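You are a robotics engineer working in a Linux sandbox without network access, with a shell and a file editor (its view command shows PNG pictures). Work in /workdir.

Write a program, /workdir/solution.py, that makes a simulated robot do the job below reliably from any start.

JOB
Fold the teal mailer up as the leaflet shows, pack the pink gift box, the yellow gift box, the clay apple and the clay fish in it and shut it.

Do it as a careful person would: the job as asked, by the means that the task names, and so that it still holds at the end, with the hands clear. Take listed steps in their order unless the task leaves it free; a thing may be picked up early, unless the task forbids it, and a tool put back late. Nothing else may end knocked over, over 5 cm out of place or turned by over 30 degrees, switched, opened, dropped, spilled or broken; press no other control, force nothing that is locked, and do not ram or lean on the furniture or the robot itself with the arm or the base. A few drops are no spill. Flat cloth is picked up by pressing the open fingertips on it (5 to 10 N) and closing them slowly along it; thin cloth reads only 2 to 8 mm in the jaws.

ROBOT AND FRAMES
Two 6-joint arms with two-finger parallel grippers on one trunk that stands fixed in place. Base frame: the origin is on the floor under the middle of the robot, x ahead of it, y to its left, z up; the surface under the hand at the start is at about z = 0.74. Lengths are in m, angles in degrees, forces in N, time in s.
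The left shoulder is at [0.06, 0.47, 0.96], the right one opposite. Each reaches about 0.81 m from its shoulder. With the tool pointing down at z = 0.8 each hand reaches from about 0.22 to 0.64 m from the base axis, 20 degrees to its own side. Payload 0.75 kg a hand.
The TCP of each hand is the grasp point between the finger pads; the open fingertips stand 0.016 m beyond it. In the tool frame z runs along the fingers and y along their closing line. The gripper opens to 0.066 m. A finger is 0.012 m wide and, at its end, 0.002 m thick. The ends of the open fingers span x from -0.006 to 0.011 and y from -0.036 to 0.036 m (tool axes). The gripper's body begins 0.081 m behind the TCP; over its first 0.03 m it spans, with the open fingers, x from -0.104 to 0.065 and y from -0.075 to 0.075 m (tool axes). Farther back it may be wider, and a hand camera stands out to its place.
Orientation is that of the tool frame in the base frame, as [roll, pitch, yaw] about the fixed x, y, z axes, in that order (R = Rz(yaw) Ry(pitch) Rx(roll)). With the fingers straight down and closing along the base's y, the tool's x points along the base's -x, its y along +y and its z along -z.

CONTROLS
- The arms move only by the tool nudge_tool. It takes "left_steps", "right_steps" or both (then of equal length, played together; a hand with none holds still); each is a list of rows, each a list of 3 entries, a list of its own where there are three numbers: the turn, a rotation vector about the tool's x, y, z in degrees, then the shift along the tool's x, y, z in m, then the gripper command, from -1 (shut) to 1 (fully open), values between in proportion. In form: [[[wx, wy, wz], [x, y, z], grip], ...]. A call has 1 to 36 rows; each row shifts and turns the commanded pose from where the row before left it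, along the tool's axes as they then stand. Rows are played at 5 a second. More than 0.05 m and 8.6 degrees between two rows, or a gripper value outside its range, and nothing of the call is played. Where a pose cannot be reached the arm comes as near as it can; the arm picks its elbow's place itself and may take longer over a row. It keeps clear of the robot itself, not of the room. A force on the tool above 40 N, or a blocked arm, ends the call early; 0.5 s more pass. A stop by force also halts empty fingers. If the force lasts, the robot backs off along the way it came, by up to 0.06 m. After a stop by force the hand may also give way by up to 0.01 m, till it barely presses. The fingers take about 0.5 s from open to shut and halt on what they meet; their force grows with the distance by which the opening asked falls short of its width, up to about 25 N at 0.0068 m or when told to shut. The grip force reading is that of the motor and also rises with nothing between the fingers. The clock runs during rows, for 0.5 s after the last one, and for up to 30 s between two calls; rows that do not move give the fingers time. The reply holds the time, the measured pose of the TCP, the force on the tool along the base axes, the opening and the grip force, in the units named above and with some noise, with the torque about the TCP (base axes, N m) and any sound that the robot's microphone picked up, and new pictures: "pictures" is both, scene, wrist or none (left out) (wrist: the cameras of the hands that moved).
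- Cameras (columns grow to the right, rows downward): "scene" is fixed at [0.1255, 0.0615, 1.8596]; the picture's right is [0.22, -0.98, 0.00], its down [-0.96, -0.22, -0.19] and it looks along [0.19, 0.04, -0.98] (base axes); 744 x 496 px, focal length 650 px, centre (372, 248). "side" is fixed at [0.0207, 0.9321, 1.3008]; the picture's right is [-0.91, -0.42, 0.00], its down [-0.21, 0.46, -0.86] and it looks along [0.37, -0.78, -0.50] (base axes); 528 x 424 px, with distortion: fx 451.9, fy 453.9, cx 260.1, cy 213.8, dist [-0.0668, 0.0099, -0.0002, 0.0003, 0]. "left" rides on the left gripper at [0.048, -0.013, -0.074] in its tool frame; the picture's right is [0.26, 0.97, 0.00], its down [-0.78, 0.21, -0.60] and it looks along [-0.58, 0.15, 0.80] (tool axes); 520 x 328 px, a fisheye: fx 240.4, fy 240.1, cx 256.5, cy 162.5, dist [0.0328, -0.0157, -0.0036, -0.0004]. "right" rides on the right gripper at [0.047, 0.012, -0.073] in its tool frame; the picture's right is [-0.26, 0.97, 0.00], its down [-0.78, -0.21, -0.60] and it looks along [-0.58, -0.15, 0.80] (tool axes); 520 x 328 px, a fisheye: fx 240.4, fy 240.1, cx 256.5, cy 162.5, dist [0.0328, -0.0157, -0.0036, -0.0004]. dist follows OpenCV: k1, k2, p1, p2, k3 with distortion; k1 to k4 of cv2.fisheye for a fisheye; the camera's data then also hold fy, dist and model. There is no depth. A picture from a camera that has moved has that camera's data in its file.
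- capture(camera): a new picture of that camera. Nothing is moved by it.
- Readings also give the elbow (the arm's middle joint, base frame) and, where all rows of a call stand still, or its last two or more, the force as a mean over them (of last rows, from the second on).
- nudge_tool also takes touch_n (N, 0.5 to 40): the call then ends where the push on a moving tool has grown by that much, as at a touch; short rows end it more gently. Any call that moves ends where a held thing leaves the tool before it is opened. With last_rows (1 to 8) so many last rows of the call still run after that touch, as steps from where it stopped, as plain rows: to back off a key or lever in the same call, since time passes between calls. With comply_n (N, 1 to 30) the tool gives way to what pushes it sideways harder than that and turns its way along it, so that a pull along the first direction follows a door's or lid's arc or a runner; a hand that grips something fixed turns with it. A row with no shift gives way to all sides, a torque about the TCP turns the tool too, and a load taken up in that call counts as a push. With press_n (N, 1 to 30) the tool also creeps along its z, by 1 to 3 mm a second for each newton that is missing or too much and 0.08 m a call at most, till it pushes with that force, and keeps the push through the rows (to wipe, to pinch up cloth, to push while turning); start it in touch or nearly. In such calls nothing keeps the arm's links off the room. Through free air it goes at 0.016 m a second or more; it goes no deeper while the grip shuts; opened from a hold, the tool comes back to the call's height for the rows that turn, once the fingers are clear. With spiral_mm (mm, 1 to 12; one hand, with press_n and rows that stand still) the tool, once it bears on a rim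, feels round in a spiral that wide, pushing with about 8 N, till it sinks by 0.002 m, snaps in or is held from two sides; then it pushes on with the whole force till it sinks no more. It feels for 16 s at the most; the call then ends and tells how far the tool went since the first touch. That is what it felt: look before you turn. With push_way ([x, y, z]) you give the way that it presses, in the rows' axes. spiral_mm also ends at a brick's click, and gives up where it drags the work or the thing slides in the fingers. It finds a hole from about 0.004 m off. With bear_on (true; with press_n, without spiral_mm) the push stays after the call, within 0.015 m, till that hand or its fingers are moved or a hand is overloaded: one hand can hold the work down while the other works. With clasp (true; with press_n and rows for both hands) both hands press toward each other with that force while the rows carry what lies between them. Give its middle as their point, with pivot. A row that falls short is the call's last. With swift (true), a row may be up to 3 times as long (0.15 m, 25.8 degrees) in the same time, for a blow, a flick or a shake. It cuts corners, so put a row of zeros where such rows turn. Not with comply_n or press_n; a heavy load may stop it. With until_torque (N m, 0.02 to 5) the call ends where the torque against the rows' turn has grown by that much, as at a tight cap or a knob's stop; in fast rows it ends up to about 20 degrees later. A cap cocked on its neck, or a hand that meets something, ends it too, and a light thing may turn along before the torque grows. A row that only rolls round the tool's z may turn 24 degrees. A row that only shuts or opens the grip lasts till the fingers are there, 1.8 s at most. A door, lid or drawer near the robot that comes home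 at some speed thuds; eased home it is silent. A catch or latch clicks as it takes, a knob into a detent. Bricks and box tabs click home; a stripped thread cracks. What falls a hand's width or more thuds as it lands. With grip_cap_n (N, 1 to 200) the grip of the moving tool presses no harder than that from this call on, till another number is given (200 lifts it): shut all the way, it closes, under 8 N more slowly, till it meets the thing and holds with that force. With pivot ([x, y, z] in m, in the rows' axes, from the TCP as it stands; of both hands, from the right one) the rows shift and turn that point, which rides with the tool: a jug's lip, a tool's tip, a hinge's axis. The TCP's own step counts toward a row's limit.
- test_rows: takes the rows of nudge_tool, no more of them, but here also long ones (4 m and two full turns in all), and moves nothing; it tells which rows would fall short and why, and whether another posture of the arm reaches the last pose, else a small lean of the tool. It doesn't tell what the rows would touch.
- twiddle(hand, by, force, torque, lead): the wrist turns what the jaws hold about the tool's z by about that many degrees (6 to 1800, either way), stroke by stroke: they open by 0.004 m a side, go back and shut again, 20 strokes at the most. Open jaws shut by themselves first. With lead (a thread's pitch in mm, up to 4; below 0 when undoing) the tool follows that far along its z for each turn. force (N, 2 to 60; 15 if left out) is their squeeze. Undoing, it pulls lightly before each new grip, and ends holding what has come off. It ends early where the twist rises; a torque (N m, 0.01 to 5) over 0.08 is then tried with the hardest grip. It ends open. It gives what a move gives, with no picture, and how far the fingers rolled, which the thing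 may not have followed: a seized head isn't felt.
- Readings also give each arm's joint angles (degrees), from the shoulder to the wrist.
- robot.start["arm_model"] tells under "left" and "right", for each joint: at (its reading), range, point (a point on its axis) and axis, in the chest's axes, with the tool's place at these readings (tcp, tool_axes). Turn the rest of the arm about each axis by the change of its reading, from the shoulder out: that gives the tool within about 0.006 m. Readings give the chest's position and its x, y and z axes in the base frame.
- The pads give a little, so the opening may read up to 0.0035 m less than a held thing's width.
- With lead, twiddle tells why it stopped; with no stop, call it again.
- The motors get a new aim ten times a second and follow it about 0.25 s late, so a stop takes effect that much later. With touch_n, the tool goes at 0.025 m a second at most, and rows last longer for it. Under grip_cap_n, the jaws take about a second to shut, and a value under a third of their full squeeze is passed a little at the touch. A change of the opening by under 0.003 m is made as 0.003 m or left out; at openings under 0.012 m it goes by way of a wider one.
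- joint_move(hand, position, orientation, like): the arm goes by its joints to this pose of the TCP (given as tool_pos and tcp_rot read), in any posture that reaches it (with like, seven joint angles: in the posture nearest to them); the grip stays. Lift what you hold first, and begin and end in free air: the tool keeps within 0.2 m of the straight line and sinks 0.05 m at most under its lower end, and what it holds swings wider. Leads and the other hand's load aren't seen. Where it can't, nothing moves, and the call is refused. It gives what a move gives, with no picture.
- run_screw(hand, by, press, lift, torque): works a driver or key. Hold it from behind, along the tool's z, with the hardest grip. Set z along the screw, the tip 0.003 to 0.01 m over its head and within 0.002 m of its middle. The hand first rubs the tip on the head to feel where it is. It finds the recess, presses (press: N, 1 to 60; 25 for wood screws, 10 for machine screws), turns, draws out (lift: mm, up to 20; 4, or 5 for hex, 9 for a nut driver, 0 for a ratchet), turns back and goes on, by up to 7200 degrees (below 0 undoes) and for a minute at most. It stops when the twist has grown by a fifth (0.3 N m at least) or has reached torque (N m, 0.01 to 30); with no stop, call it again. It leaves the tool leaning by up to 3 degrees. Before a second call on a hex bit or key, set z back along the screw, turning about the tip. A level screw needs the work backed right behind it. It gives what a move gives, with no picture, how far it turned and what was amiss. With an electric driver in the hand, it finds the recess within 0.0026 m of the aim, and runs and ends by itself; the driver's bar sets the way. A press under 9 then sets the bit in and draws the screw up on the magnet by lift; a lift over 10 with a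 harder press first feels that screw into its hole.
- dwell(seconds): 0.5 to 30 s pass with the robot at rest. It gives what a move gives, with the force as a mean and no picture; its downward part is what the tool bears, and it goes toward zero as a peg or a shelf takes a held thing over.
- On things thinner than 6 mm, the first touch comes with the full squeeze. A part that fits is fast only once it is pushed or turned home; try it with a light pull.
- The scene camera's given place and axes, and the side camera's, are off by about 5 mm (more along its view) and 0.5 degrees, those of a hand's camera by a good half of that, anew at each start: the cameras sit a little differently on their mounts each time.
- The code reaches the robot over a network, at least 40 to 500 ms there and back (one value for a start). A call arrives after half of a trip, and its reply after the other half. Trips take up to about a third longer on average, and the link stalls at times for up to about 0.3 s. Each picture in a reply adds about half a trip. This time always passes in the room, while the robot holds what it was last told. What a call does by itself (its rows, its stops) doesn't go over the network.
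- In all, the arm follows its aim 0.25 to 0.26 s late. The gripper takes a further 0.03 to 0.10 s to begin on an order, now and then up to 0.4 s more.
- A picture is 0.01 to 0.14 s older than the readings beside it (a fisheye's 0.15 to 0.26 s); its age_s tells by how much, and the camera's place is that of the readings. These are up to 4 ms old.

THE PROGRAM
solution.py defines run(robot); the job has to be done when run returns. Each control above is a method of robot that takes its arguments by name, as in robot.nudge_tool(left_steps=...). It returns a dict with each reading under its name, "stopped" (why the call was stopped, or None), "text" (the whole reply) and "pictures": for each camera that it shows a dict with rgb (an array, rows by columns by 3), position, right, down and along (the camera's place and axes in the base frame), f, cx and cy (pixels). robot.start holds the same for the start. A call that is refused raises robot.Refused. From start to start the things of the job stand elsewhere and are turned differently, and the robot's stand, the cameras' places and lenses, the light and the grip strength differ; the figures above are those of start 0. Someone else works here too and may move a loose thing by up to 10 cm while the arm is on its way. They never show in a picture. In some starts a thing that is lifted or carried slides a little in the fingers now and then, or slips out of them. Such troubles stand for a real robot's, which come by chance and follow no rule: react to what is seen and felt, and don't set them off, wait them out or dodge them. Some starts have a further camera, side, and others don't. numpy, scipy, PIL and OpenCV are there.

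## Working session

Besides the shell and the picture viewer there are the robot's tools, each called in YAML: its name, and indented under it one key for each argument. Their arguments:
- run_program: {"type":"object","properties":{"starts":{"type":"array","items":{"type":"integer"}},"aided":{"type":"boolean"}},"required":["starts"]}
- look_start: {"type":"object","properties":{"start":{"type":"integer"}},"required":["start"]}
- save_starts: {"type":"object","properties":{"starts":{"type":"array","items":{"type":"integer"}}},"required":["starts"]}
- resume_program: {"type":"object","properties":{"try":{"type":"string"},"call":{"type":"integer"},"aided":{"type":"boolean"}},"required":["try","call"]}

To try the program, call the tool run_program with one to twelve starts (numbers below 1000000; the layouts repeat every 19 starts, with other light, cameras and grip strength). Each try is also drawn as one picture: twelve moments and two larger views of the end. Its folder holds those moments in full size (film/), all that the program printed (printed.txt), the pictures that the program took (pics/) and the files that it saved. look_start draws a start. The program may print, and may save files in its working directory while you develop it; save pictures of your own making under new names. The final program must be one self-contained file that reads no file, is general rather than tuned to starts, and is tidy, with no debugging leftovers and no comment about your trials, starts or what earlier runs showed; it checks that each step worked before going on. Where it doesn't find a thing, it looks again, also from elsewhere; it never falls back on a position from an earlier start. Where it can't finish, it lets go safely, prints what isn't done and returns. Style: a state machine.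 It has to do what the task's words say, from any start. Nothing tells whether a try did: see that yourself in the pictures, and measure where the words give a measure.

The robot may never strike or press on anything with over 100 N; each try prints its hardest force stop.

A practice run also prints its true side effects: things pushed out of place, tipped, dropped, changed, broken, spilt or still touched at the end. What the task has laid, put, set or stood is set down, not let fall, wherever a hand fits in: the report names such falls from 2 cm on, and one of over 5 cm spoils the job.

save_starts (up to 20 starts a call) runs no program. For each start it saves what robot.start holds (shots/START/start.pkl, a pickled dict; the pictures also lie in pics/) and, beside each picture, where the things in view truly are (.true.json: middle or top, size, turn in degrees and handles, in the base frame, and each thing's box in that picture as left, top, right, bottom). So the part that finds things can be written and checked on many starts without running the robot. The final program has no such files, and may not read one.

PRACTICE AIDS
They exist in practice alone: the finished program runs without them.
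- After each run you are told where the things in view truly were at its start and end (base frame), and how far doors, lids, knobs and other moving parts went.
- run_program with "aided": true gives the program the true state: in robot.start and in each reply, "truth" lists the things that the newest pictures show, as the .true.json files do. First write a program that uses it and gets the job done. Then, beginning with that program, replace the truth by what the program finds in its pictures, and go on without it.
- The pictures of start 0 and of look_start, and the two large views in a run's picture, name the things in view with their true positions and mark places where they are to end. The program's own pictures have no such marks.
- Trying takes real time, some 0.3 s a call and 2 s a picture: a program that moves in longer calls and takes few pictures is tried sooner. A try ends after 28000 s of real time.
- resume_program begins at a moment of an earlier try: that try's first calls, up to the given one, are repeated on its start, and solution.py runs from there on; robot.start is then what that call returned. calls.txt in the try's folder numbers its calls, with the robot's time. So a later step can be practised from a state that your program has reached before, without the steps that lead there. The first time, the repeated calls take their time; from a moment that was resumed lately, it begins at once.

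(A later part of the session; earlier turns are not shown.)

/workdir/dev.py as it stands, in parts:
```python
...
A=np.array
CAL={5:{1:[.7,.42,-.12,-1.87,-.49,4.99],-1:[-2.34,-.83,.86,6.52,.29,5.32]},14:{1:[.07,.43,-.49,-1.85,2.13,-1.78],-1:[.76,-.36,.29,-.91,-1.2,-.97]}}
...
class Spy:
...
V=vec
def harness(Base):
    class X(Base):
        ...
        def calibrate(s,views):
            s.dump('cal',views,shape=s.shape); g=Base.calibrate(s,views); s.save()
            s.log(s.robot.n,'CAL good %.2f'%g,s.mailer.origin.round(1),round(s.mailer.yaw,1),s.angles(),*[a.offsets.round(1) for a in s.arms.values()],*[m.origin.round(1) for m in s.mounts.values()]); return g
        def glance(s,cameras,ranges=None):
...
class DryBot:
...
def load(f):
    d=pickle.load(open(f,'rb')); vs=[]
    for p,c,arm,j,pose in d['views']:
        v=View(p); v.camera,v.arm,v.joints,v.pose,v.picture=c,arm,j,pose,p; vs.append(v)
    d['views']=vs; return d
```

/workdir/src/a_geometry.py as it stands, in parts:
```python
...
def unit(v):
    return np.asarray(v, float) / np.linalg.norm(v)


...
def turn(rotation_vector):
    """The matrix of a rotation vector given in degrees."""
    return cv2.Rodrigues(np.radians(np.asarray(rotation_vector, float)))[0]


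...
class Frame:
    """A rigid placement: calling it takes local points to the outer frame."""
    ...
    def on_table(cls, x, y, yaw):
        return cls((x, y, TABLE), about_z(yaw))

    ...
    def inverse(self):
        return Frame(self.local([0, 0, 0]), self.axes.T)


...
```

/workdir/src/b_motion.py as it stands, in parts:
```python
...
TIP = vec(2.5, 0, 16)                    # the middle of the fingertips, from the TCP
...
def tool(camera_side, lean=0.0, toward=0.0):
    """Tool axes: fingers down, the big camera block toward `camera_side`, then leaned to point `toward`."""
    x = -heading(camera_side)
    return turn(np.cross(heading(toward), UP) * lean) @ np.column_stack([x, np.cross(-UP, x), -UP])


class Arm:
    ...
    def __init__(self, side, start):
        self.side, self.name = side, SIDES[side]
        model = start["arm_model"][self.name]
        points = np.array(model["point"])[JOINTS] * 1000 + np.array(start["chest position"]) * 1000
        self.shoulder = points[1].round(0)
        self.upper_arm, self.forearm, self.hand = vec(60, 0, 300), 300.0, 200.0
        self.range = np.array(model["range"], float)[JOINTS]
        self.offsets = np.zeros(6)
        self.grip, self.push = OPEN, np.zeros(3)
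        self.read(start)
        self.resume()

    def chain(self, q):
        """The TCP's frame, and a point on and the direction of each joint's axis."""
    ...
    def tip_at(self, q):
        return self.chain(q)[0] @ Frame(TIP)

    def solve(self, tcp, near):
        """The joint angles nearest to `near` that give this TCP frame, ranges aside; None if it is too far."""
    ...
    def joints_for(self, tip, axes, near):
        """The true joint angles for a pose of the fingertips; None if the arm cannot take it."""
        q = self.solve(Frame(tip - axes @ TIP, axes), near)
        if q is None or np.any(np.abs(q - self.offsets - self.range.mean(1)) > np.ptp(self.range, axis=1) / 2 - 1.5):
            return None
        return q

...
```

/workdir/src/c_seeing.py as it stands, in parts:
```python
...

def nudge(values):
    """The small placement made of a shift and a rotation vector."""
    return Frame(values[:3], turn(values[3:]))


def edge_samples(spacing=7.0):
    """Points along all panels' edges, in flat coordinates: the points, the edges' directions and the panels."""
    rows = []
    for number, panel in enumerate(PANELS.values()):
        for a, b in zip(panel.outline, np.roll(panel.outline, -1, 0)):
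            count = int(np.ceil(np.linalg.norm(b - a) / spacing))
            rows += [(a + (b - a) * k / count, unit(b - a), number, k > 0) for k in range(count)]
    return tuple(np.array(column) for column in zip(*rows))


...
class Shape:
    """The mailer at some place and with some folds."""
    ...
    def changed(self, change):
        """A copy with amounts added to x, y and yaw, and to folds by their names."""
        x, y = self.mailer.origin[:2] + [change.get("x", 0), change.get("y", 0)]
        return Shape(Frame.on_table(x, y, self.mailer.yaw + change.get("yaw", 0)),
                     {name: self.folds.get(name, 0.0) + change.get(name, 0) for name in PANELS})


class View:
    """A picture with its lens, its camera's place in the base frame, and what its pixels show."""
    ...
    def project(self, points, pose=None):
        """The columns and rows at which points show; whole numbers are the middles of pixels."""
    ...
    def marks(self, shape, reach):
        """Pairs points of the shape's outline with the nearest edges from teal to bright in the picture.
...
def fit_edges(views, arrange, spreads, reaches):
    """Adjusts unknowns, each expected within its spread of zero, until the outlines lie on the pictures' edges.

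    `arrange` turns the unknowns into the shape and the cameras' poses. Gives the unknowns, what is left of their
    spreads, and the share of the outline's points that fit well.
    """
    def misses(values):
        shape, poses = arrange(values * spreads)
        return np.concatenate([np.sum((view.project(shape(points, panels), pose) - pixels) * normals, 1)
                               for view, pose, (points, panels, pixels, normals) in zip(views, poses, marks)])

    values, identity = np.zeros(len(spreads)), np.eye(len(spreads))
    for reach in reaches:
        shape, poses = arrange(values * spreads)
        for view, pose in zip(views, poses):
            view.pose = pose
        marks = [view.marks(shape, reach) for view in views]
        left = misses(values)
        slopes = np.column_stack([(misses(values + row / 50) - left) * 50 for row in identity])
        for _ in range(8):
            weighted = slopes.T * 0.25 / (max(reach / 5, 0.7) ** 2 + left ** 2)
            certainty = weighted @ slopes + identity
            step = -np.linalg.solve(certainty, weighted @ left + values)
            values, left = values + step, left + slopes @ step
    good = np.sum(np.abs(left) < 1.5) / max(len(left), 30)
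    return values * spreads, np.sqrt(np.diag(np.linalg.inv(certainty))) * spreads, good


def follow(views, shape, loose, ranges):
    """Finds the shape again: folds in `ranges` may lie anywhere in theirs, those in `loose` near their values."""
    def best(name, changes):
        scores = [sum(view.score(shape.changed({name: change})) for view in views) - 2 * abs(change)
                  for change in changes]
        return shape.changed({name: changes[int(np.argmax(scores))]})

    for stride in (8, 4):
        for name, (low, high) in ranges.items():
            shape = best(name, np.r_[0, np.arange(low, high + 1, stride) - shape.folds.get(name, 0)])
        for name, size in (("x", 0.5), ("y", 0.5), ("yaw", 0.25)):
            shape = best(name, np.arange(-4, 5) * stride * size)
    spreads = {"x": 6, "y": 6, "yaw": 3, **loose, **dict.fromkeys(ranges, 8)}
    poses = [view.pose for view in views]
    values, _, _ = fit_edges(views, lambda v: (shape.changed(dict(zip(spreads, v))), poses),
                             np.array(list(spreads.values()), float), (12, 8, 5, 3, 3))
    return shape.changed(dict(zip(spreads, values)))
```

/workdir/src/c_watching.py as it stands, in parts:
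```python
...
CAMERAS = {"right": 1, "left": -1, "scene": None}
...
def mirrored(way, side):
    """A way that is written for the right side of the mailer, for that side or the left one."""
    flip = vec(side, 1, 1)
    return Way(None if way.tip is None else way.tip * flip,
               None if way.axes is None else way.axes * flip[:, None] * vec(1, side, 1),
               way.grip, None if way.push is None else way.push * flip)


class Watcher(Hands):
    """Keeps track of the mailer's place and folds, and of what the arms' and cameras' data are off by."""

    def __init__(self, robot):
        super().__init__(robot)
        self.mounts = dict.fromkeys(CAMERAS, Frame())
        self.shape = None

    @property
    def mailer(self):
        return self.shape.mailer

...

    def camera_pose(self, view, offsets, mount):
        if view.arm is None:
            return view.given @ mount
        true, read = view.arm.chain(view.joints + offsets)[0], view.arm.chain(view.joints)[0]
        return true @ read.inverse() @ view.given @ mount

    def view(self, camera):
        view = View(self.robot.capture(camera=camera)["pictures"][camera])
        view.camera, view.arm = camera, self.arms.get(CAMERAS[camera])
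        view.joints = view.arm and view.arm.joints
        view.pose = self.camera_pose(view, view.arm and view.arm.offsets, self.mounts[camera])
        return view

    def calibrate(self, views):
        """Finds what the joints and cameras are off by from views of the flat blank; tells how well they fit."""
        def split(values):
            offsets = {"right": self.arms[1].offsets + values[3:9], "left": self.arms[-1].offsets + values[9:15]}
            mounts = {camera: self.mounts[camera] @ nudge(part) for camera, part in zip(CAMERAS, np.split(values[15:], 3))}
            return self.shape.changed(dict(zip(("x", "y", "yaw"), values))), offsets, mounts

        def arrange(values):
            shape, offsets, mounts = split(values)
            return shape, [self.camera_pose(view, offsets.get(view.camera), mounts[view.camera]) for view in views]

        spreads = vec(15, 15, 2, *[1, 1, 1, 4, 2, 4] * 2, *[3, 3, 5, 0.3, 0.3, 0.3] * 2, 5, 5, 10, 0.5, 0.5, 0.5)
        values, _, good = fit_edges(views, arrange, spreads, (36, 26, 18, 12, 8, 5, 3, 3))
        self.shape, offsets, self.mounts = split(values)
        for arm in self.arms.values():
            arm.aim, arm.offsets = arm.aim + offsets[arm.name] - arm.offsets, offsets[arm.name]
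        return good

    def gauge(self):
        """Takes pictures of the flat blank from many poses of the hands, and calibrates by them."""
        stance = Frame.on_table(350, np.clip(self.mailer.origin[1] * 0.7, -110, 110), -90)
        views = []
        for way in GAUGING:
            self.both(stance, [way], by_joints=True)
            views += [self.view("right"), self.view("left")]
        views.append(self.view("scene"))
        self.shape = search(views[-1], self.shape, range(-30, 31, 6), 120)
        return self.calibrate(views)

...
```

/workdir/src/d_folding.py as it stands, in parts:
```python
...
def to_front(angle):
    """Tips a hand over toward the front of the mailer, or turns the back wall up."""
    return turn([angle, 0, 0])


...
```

run_program:
  starts: [14]
  aided: true

```text
start 14: the program ran to its end; ended at 45 s after 25 calls; force stops 0; side effects: none; picture: runs/065_start14/film.png
truly, at the start (base frame, m): teal mailer middle [0.339, 0.064, 0.741], turned -83.0 degrees; pink gift box middle [0.525, -0.199, 0.749], turned 72.0 degrees; teal mailer inside top [0.343, 0.064, 0.743], turned -83.0 degrees; yellow gift box middle [0.371, -0.387, 0.749], turned -4.0 degrees; clay apple middle [0.308, 0.327, 0.749], turned -77.0 degrees; clay fish middle [0.536, 0.374, 0.75], turned 1.0 degrees; teal mailer left back ear middle [0.413, 0.189, 0.741], turned to 0.0 degrees (shut 90.0, open 0.0); teal mailer left inner wall middle [0.318, 0.251, 0.741], turned to 0.0 degrees (shut 90.0, open 0.0); teal mailer left wall top middle [0.321, 0.219, 0.741], turned to 0.0 degrees (shut 90.0, open 0.0); teal mailer left outer wall middle [0.325, 0.186, 0.741], turned to -0.0 degrees (shut 90.0, open 0.0); teal mailer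 left lid wing middle [0.503, 0.187, 0.741], turned to 0.0 degrees (shut 90.0, open 0.0); teal mailer right front ear middle [0.266, -0.062, 0.741], turned to -0.0 degrees (shut 90.0, open 0.0); teal mailer right outer wall middle [0.353, -0.059, 0.741], turned to -0.0 degrees (shut 90.0, open 0.0); teal mailer right wall top middle [0.357, -0.091, 0.741], turned to 0.0 degrees (shut 90.0, open 0.0); teal mailer back wall middle [0.427, 0.074, 0.741], turned to -0.0 degrees (shut 90.0, open 0.0); teal mailer right inner wall middle [0.36, -0.123, 0.741], turned to 0.0 degrees (shut 90.0, open 0.0)
truly, at the end (base frame, m): teal mailer middle [0.339, 0.064, 0.741], turned -83.0 degrees; pink gift box middle [0.525, -0.199, 0.749], turned 72.0 degrees; teal mailer inside top [0.343, 0.064, 0.743], turned -83.0 degrees; yellow gift box middle [0.371, -0.387, 0.749], turned -4.0 degrees; clay apple middle [0.308, 0.327, 0.749], turned -77.0 degrees; clay fish middle [0.536, 0.374, 0.75], turned 1.0 degrees; teal mailer right inner wall middle [0.36, -0.123, 0.741], turned to 0.0 degrees (shut 90.0, open 0.0); teal mailer left inner wall middle [0.318, 0.251, 0.741], turned to 0.0 degrees (shut 90.0, open 0.0); teal mailer right wall top middle [0.357, -0.091, 0.741], turned to 0.0 degrees (shut 90.0, open 0.0); teal mailer left wall top middle [0.321, 0.219, 0.741], turned to 0.0 degrees (shut 90.0, open 0.0); teal mailer right outer wall middle [0.353, -0.059, 0.741], turned to -0.0 degrees (shut 90.0, open 0.0); teal mailer left outer wall middle [0.325, 0.186, 0.741], turned to -0.0 degrees (shut 90.0, open 0.0); teal mailer right front ear middle [0.266, -0.062, 0.741], turned to -0.0 degrees (shut 90.0, open 0.0); teal mailer left front ear middle [0.239, 0.169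, 0.741], turned to -0.0 degrees (shut 90.0, open 0.0); teal mailer right back ear middle [0.439, -0.042, 0.741], turned to 0.0 degrees (shut 90.0, open 0.0); teal mailer left back ear middle [0.413, 0.189, 0.741], turned to 0.0 degrees (shut 90.0, open 0.0)
truly, parts that move: teal mailer left back ear turns from 90 (shut) to 0 (open) degrees: 0 at the start, 0 to 0 on the way, 0 at the end; teal mailer left inner wall turns from 90 (shut) to 0 (open) degrees: 0 at the start, 0 to 0 on the way, 0 at the end; teal mailer left wall top turns from 90 (shut) to 0 (open) degrees: 0 at the start, 0 to 0 on the way, 0 at the end; teal mailer left outer wall turns from 90 (shut) to 0 (open) degrees: -0 at the start, -0 to -0 on the way, -0 at the end; teal mailer left lid wing turns from 90 (shut) to 0 (open) degrees: 0 at the start, 0 to 0 on the way, 0 at the end; teal mailer right front ear turns from 90 (shut) to 0 (open) degrees: -0 at the start, -0 to -0 on the way, -0 at the end; teal mailer right outer wall turns from 90 (shut) to 0 (open) degrees: -0 at the start, -0 to -0 on the way, -0 at the end; teal mailer right wall top turns from 90 (shut) to 0 (open) degrees: 0 at the start, 0 to 0 on the way, 0 at the end
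```

```bash
cd /workdir; for r in $(ls -d runs/* | tail -1); do echo $r; grep -E "CAL|LOOK|TRUE|True|STOP" $r/log.txt | sed 's/ \+/ /g'; done
```

```text
runs/065_start14
{'pink gift box': True, 'yellow gift box': True, 'clay fish': True, 'clay apple': True}
21 CAL good 0.99 [338.9 59.5 740. ] -84.1 M[339, 64, 741] y-83 t0 [-0.2 0.2 -0. -1.8 2. -1.9] [ 1.2 -0. -0.1 -0.9 -1.2 -0.7] [0.8 1.1 5.3] [ 1.4 -3.4 -7.9] [ 1.4 0.2 10.2]
25 LOOK run:8 339,60,-84.1 mis 0.00 0.00 0.00 
 TRUE M[339, 64, 741] y-83 t0 t=44
```

```bash
cd /workdir && cat > t4.py <<'E'
from dev import *
import dev,time
np.set_printoptions(precision=1,suppress=True,linewidth=200)
WORK=[(V(5,35,6),tool(0,40,0)@np.eye(3),-1),(V(24,-95,3),tool(180,8,90),1),(V(112,200,3),tool(161,28,161),1),(V(190,0,4),tool(90,42,180),1),(V(85,0,10),to_front(20)@tool(270),1),(V(48,65,105),LEVEL,1),(V(400,0,5),tool(90),1)]
def cal(f,keep=None):
    d=load(f); w=Watcher(DryBot()); w.shape=d['shape']; vs=d['views'] if keep is None else [d['views'][i] for i in keep]
    for v in vs: v.arm=v.arm and w.arms[v.arm.side]
    t=time.time(); g=w.calibrate(vs); return w,g,time.time()-t,d
def diff(w,M2,off2):
    o=[]
    M=Frame.on_table(378,0,-90)
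    for s in SIDES:
        a=w.arms[s]; e=[]
        for tip,axes,k in WORK:
            y=mirrored(Way(tip,axes),s*k); q=a.joints_for(M(y.tip),M.axes@y.axes,V(0,0,0,0,90,0))
            if q is None: e.append(V(0,0,0)); continue
            e.append((w.mailer@M2.inverse())(a.tip_at(q-a.offsets+off2[s]).origin)-M(y.tip))
        o.append(A(e))
    return o
if __name__=='__main__':
  for f in sys.argv[1:]:
    w,g,t,d=cal(f); print(f,g,t)
    if 'start14' in f: print('vs old',*[x.T for x in diff(w,Frame.on_table(339,64,-83),{s:A(CAL[14][s]) for s in SIDES})],sep='\n')
    for k in range(6):
        w2=cal(f,[i for i in range(13) if i//2!=k])[0]; print('without',k,[np.abs(x).max(0) for x in diff(w,w2.mailer,{s:w2.arms[s].offsets for s in SIDES})])
E
python3 t4.py runs/065*/cal*.pkl; ./pv right 3 1 065 2 7; cp view/right.png view/p.png
```

```text
runs/065_start14/cal021.pkl 0.9869524697110904 0.9160387516021729
vs old
[[-2.2 -2.7 -4.  -4.3 -3.3 -2.8 -7.1]
 [-3.3 -1.1 -6.4 -2.9 -2.6 -4.1 -3.5]
 [-0.3 -0.3 -0.4 -0.2 -0.2 -0.  -0.3]]
[[ 1.3  2.   2.6  2.8  2.4  1.7  4.7]
 [-2.2 -0.2 -4.5 -2.1 -1.3 -2.8 -2.3]
 [ 1.1  1.   1.1  1.   0.9  1.1  0.7]]
without 0 [array([0.1, 0.1, 0. ]), array([0.1, 0.2, 0.1])]
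without 1 [array([0.3, 0.3, 0.3]), array([0.1, 0.3, 0.2])]
without 2 [array([0.1, 0.4, 0.1]), array([0.3, 0.1, 0.3])]
without 3 [array([0.1, 0.1, 0.1]), array([0.1, 0.1, 0.2])]
without 4 [array([0.2, 0.2, 0.3]), array([0.4, 0.2, 0.4])]
without 5 [array([0.4, 0.2, 0.5]), array([0.4, 0.3, 0.7])]
```

View /workdir/view/p.png

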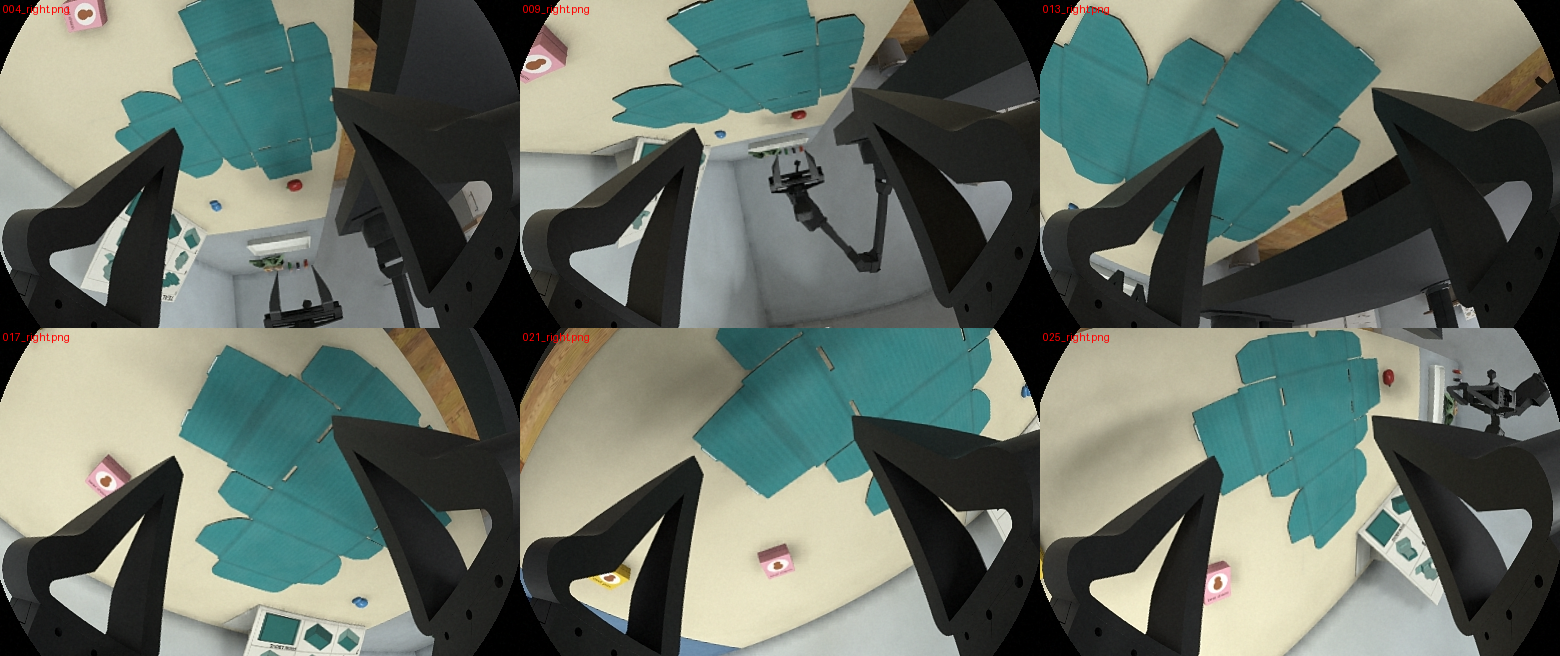

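```bash
cd /workdir && cat >> dev.py <<'E'
MID={'front':(0,-88.3),'back':(0,88.6),'lid':(0,175.7),'tuck':(0,259.5)}
for _s,_n in SIDES.items(): MID.update({_n+' outer':(_s*122.7,0),_n+' top':(_s*155.6,0),_n+' inner':(_s*188.3,0),_n+' wing':(_s*107,177),_n+' front ear':(_s*117,-87.5),_n+' back ear':(_s*117,87.5)})
def true_flat(T):
    K=[k for k in MID if k in T and abs(T[k]['now'])<1]; m=T['teal mailer']; P=A([(*MID[k],0) for k in K]); Q=A([T[k]['centre'][:2] for k in K])*1e3
    r=least_squares(lambda x:np.r_[(Frame.on_table(*x)(P)[:,:2]-Q).ravel(),2*(x[:2]-A(m['centre'][:2])*1e3)],[m['centre'][0]*1e3,m['centre'][1]*1e3,m['yaw']],loss='soft_l1'); return r.x,r.fun.std()
E
cat > t5.py <<'E'
from dev import *
import dev
np.set_printoptions(precision=2,suppress=True,linewidth=200)
for f in sys.argv[1:]:
  d=load(f); tr,e=true_flat(d['T']); print('true',tr,e)
  w=Watcher(DryBot()); w.shape=d['shape']; vs=d['views']
  for v in vs: v.arm=v.arm and w.arms[v.arm.side]
  w.calibrate(vs); print('joint',w.mailer.origin,w.mailer.yaw)
  for cam in('right','left'):
    V_=[v for v in vs if v.camera==cam]; a=V_[0].arm
    for free in(0.01,15):
        def arr(x): return Shape(Frame.on_table(tr[0]+x[0],tr[1]+x[1],tr[2]+x[2]),{}),[w.camera_pose(v,a.offsets+x[3:9],w.mounts[cam]@nudge(x[9:])) for v in V_]
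        x,sd,g=fit_edges(V_,arr,V(free,free,free/7,*[2]*6,5,5,5,.3,.3,.3),(12,8,5,3,3,3)); sh,ps=arr(x); r=[]
        for v,p in zip(V_,ps):
            v.pose=p; P,pn,px,n=v.marks(sh,3); r.append(((v.project(sh(P,pn))-px)*n).sum(1))
        rad=unit((sh.mailer.origin-a.shoulder)[:2])@x[:2]
        print(cam,free,'blank',x[:3],'rad %.1f'%rad,'off',a.offsets+x[3:9],'sd',sd[3:12],'mount',w.mounts[cam].origin+x[9:12],'\n    mean',A([k.mean() for k in r]),'mad',A([np.median(np.abs(k)) for k in r]))
E
python3 t5.py runs/065*/cal*.pkl
```

```text
true [339.05  63.79 -83.54] 0.7211775279971334
joint [338.86  59.5  740.  ] -84.09758635655487
right 0.01 blank [-0. -0. -0.] rad -0.0 off [ 0.21  0.7  -0.83 -1.96  2.11 -1.92] sd [0.02 0.11 0.09 0.03 0.04 0.3  0.4  0.43 0.56] mount [-0.16  2.19  5.79] 
    mean [-0.05 -0.1   0.19 -0.06 -0.33 -0.2 ] mad [0.26 0.25 0.58 0.17 0.53 0.14]
right 15 blank [-2.43 -4.1  -0.27] rad -4.8 off [ 0.01  0.13  0.04 -1.82  2.01 -2.03] sd [1.03 0.12 0.14 0.04 0.04 0.32 0.41 0.44 0.55] mount [0.61 1.16 4.97] 
    mean [-0.   -0.03 -0.03 -0.04 -0.1   0.02] mad [0.16 0.17 0.19 0.18 0.24 0.18]
left 0.01 blank [ 0. -0. -0.] rad 0.0 off [ 0.74 -0.39  0.52 -0.82 -1.39 -0.8 ] sd [0.03 0.1  0.09 0.03 0.05 0.3  0.47 0.41 0.42] mount [ 1.32 -3.36 -9.19] 
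    mean [ 0.01  0.1  -0.32 -0.14 -0.06  0.04] mad [0.15 0.24 0.51 0.16 0.34 0.25]
left 15 blank [ 1.56 -1.95 -0.43] rad 2.5 off [ 0.89  0.02 -0.09 -0.95 -1.22 -0.89] sd [1.12 0.12 0.14 0.04 0.05 0.32 0.51 0.48 0.57] mount [ 1.85 -2.92 -8.49] 
    mean [ 0.    0.04 -0.03 -0.07 -0.04 -0.11] mad [0.11 0.12 0.37 0.13 0.2  0.2 ]
```

```bash
cd /workdir && python3 - <<'E'
p='src/b_motion.py'; s=open(p).read()
s=s.replace("        self.offsets = np.zeros(6)\n","        self.offsets, self.shift = np.zeros(6), np.zeros(3)\n")
s=s.replace("        return self.chain(q)[0] @ Frame(TIP)","        return Frame(self.shift) @ self.chain(q)[0] @ Frame(TIP)")
s=s.replace("q = self.solve(Frame(tip - axes @ TIP, axes), near)","q = self.solve(Frame(tip - axes @ TIP - self.shift, axes), near)")
open(p,'w').write(s)
p='src/c_watching.py'; s=open(p).read()
i=s.index('    def camera_pose'); j=s.index('    def gauge')
s=s[:i]+'''    def view(self, camera):
        view = View(self.robot.capture(camera=camera)["pictures"][camera])
        view.camera, view.arm = camera, self.arms.get(CAMERAS[camera])
        view.joints = view.arm and view.arm.joints
        view.pose = true_pose(view, self.errors[camera])
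        return view

    def calibrate(self, views):
        """Finds what the arms and cameras are off by from views of the flat blank; tells how well they fit."""
        def split(values):
            parts = np.split(values, np.cumsum([3, len(ARM_ERRORS), len(ARM_ERRORS)]))
            return self.shape.changed(dict(zip(("x", "y", "yaw"), parts[0]))), dict(zip(CAMERAS, parts[1:]))

        def arrange(values):
            shape, errors = split(values)
            return shape, [true_pose(view, errors[view.camera]) for view in views]

        spreads = np.r_[15, 15, 2, ARM_ERRORS, ARM_ERRORS, SCENE_ERRORS]
        values, good = fit_edges(views, arrange, spreads, (36, 26, 18, 12, 8, 5, 3, 3))
        self.shape, self.errors = split(values)
        for arm in self.arms.values():
            _, offsets, arm.shift = np.split(self.errors[arm.name], [6, 12])
            arm.aim, arm.offsets = arm.aim + offsets - arm.offsets, offsets
        return good

'''+s[j:]
s=s.replace('''        self.mounts = dict.fromkeys(CAMERAS, Frame())
''','''        self.errors = dict.fromkeys(CAMERAS, np.zeros(len(ARM_ERRORS)))
''')
s=s.replace('''class Watcher(Hands):''','''def true_pose(view, errors):
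    """Where a camera truly was, given the errors of its mount and, on a hand, of the arm's joints and base."""
    pose = view.given @ Frame(errors[:3], turn(errors[3:6]))
    if view.arm is None:
        return pose
    true, read = view.arm.chain(view.joints + errors[6:12])[0], view.arm.chain(view.joints)[0]
    return Frame(errors[12:]) @ true @ read.inverse() @ pose


class Watcher(Hands):''')
s=s.replace('''LOOSE =''','''SCENE_ERRORS = vec(5, 5, 10, 0.5, 0.5, 0.5)                                 # likely sizes, as true_pose takes them
ARM_ERRORS = vec(3, 3, 6, 0.3, 0.3, 0.3, 0.7, 0.7, 0.7, 4, 2, 4, 3, 3, 2)
LOOSE =''')
open(p,'w').write(s)
p='src/c_seeing.py'; s=open(p).read()
i=s.index('def nudge(values)'); j=s.index('def edge_samples'); s=s[:i]+s[j:]
s=s.replace('''Gives the unknowns, what is left of their
    spreads, and the share of the outline's points that fit well.''','''Gives the unknowns, and the share of the
    outline's points that fit well.''').replace('''    good = np.sum(np.abs(left) < 1.5) / max(len(left), 30)
    return values * spreads, np.sqrt(np.diag(np.linalg.inv(certainty))) * spreads, good''','''    return values * spreads, np.sum(np.abs(left) < 1.5) / max(len(left), 30)''').replace('''            certainty = weighted @ slopes + identity
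            step = -np.linalg.solve(certainty, weighted @ left + values)''','''            step = -np.linalg.solve(weighted @ slopes + identity, weighted @ left + values)''').replace('values, _, _ = fit_edges','values, _ = fit_edges')
open(p,'w').write(s)
s=open('dev.py').read()
s=s.replace("*[a.offsets.round(1) for a in s.arms.values()],*[m.origin.round(1) for m in s.mounts.values()]","*[e.round(1).tolist() for e in s.errors.values()]")
open('dev.py','w').write(s)
E
cat > t5.py <<'E'
from dev import *
np.set_printoptions(precision=2,suppress=True,linewidth=200)
ims=[]
for f in sys.argv[1:]:
  d=load(f); tr,e=true_flat(d['T']); print('true',tr,e)
  w=Watcher(DryBot()); w.shape=d['shape']; vs=d['views']
  for v in vs: v.arm=v.arm and w.arms[v.arm.side]
  print(w.calibrate(vs),'joint',w.mailer.origin,w.mailer.yaw,*w.errors.values(),sep='\n')
  r=[]
  for v in vs: P,pn,px,n=v.marks(w.shape,3); r.append(((v.project(w.shape(P,pn))-px)*n).sum(1))
  print('mad',A([np.median(np.abs(k)) for k in r]))
  for v in vs[:2]:
    tcp=v.arm.chain(v.joints)[0]; im=cv2.resize(v.picture['rgb'][...,::-1],None,fx=4,fy=4,interpolation=cv2.INTER_CUBIC); e=w.errors[v.camera]
    P=tcp([[x,y,16] for y in(-33,-35,33,35) for x in(-3.5,8.5)])
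    for pose,c in((v.given,(0,0,255)),(v.given@Frame(e[:3],turn(e[3:6])),(0,255,0))):
        for p in v.project(P,pose): cv2.circle(im,tuple(((p+.5)*4).astype(int)),3,c,-1)
    ims.append(im[240:660,560:1500])
cv2.imwrite('view/p.png',np.vstack([np.hstack(ims[k:k+2]) for k in range(0,len(ims),2)]))
E
python3 t5.py runs/065*/cal*.pkl
```

```text
true [339.05  63.79 -83.54] 0.7211775279971334
0.988795518207283
joint
[339.07  61.21 740.  ]
-83.84820628063775
[ 0.67  1.33  4.84 -0.09  0.15  0.09 -0.03  0.1   0.03 -1.82  2.03 -2.01  2.05  1.62 -0.54]
[ 1.77 -2.99 -8.42  0.17 -0.09 -0.08  0.8   0.   -0.07 -0.95 -1.23 -0.88 -2.16 -1.04  0.07]
[ 1.21  0.28 10.03  0.16  0.06  0.53]
mad [0.15 0.12 0.18 0.12 0.19 0.37 0.17 0.13 0.23 0.2  0.18 0.2  0.14]
```

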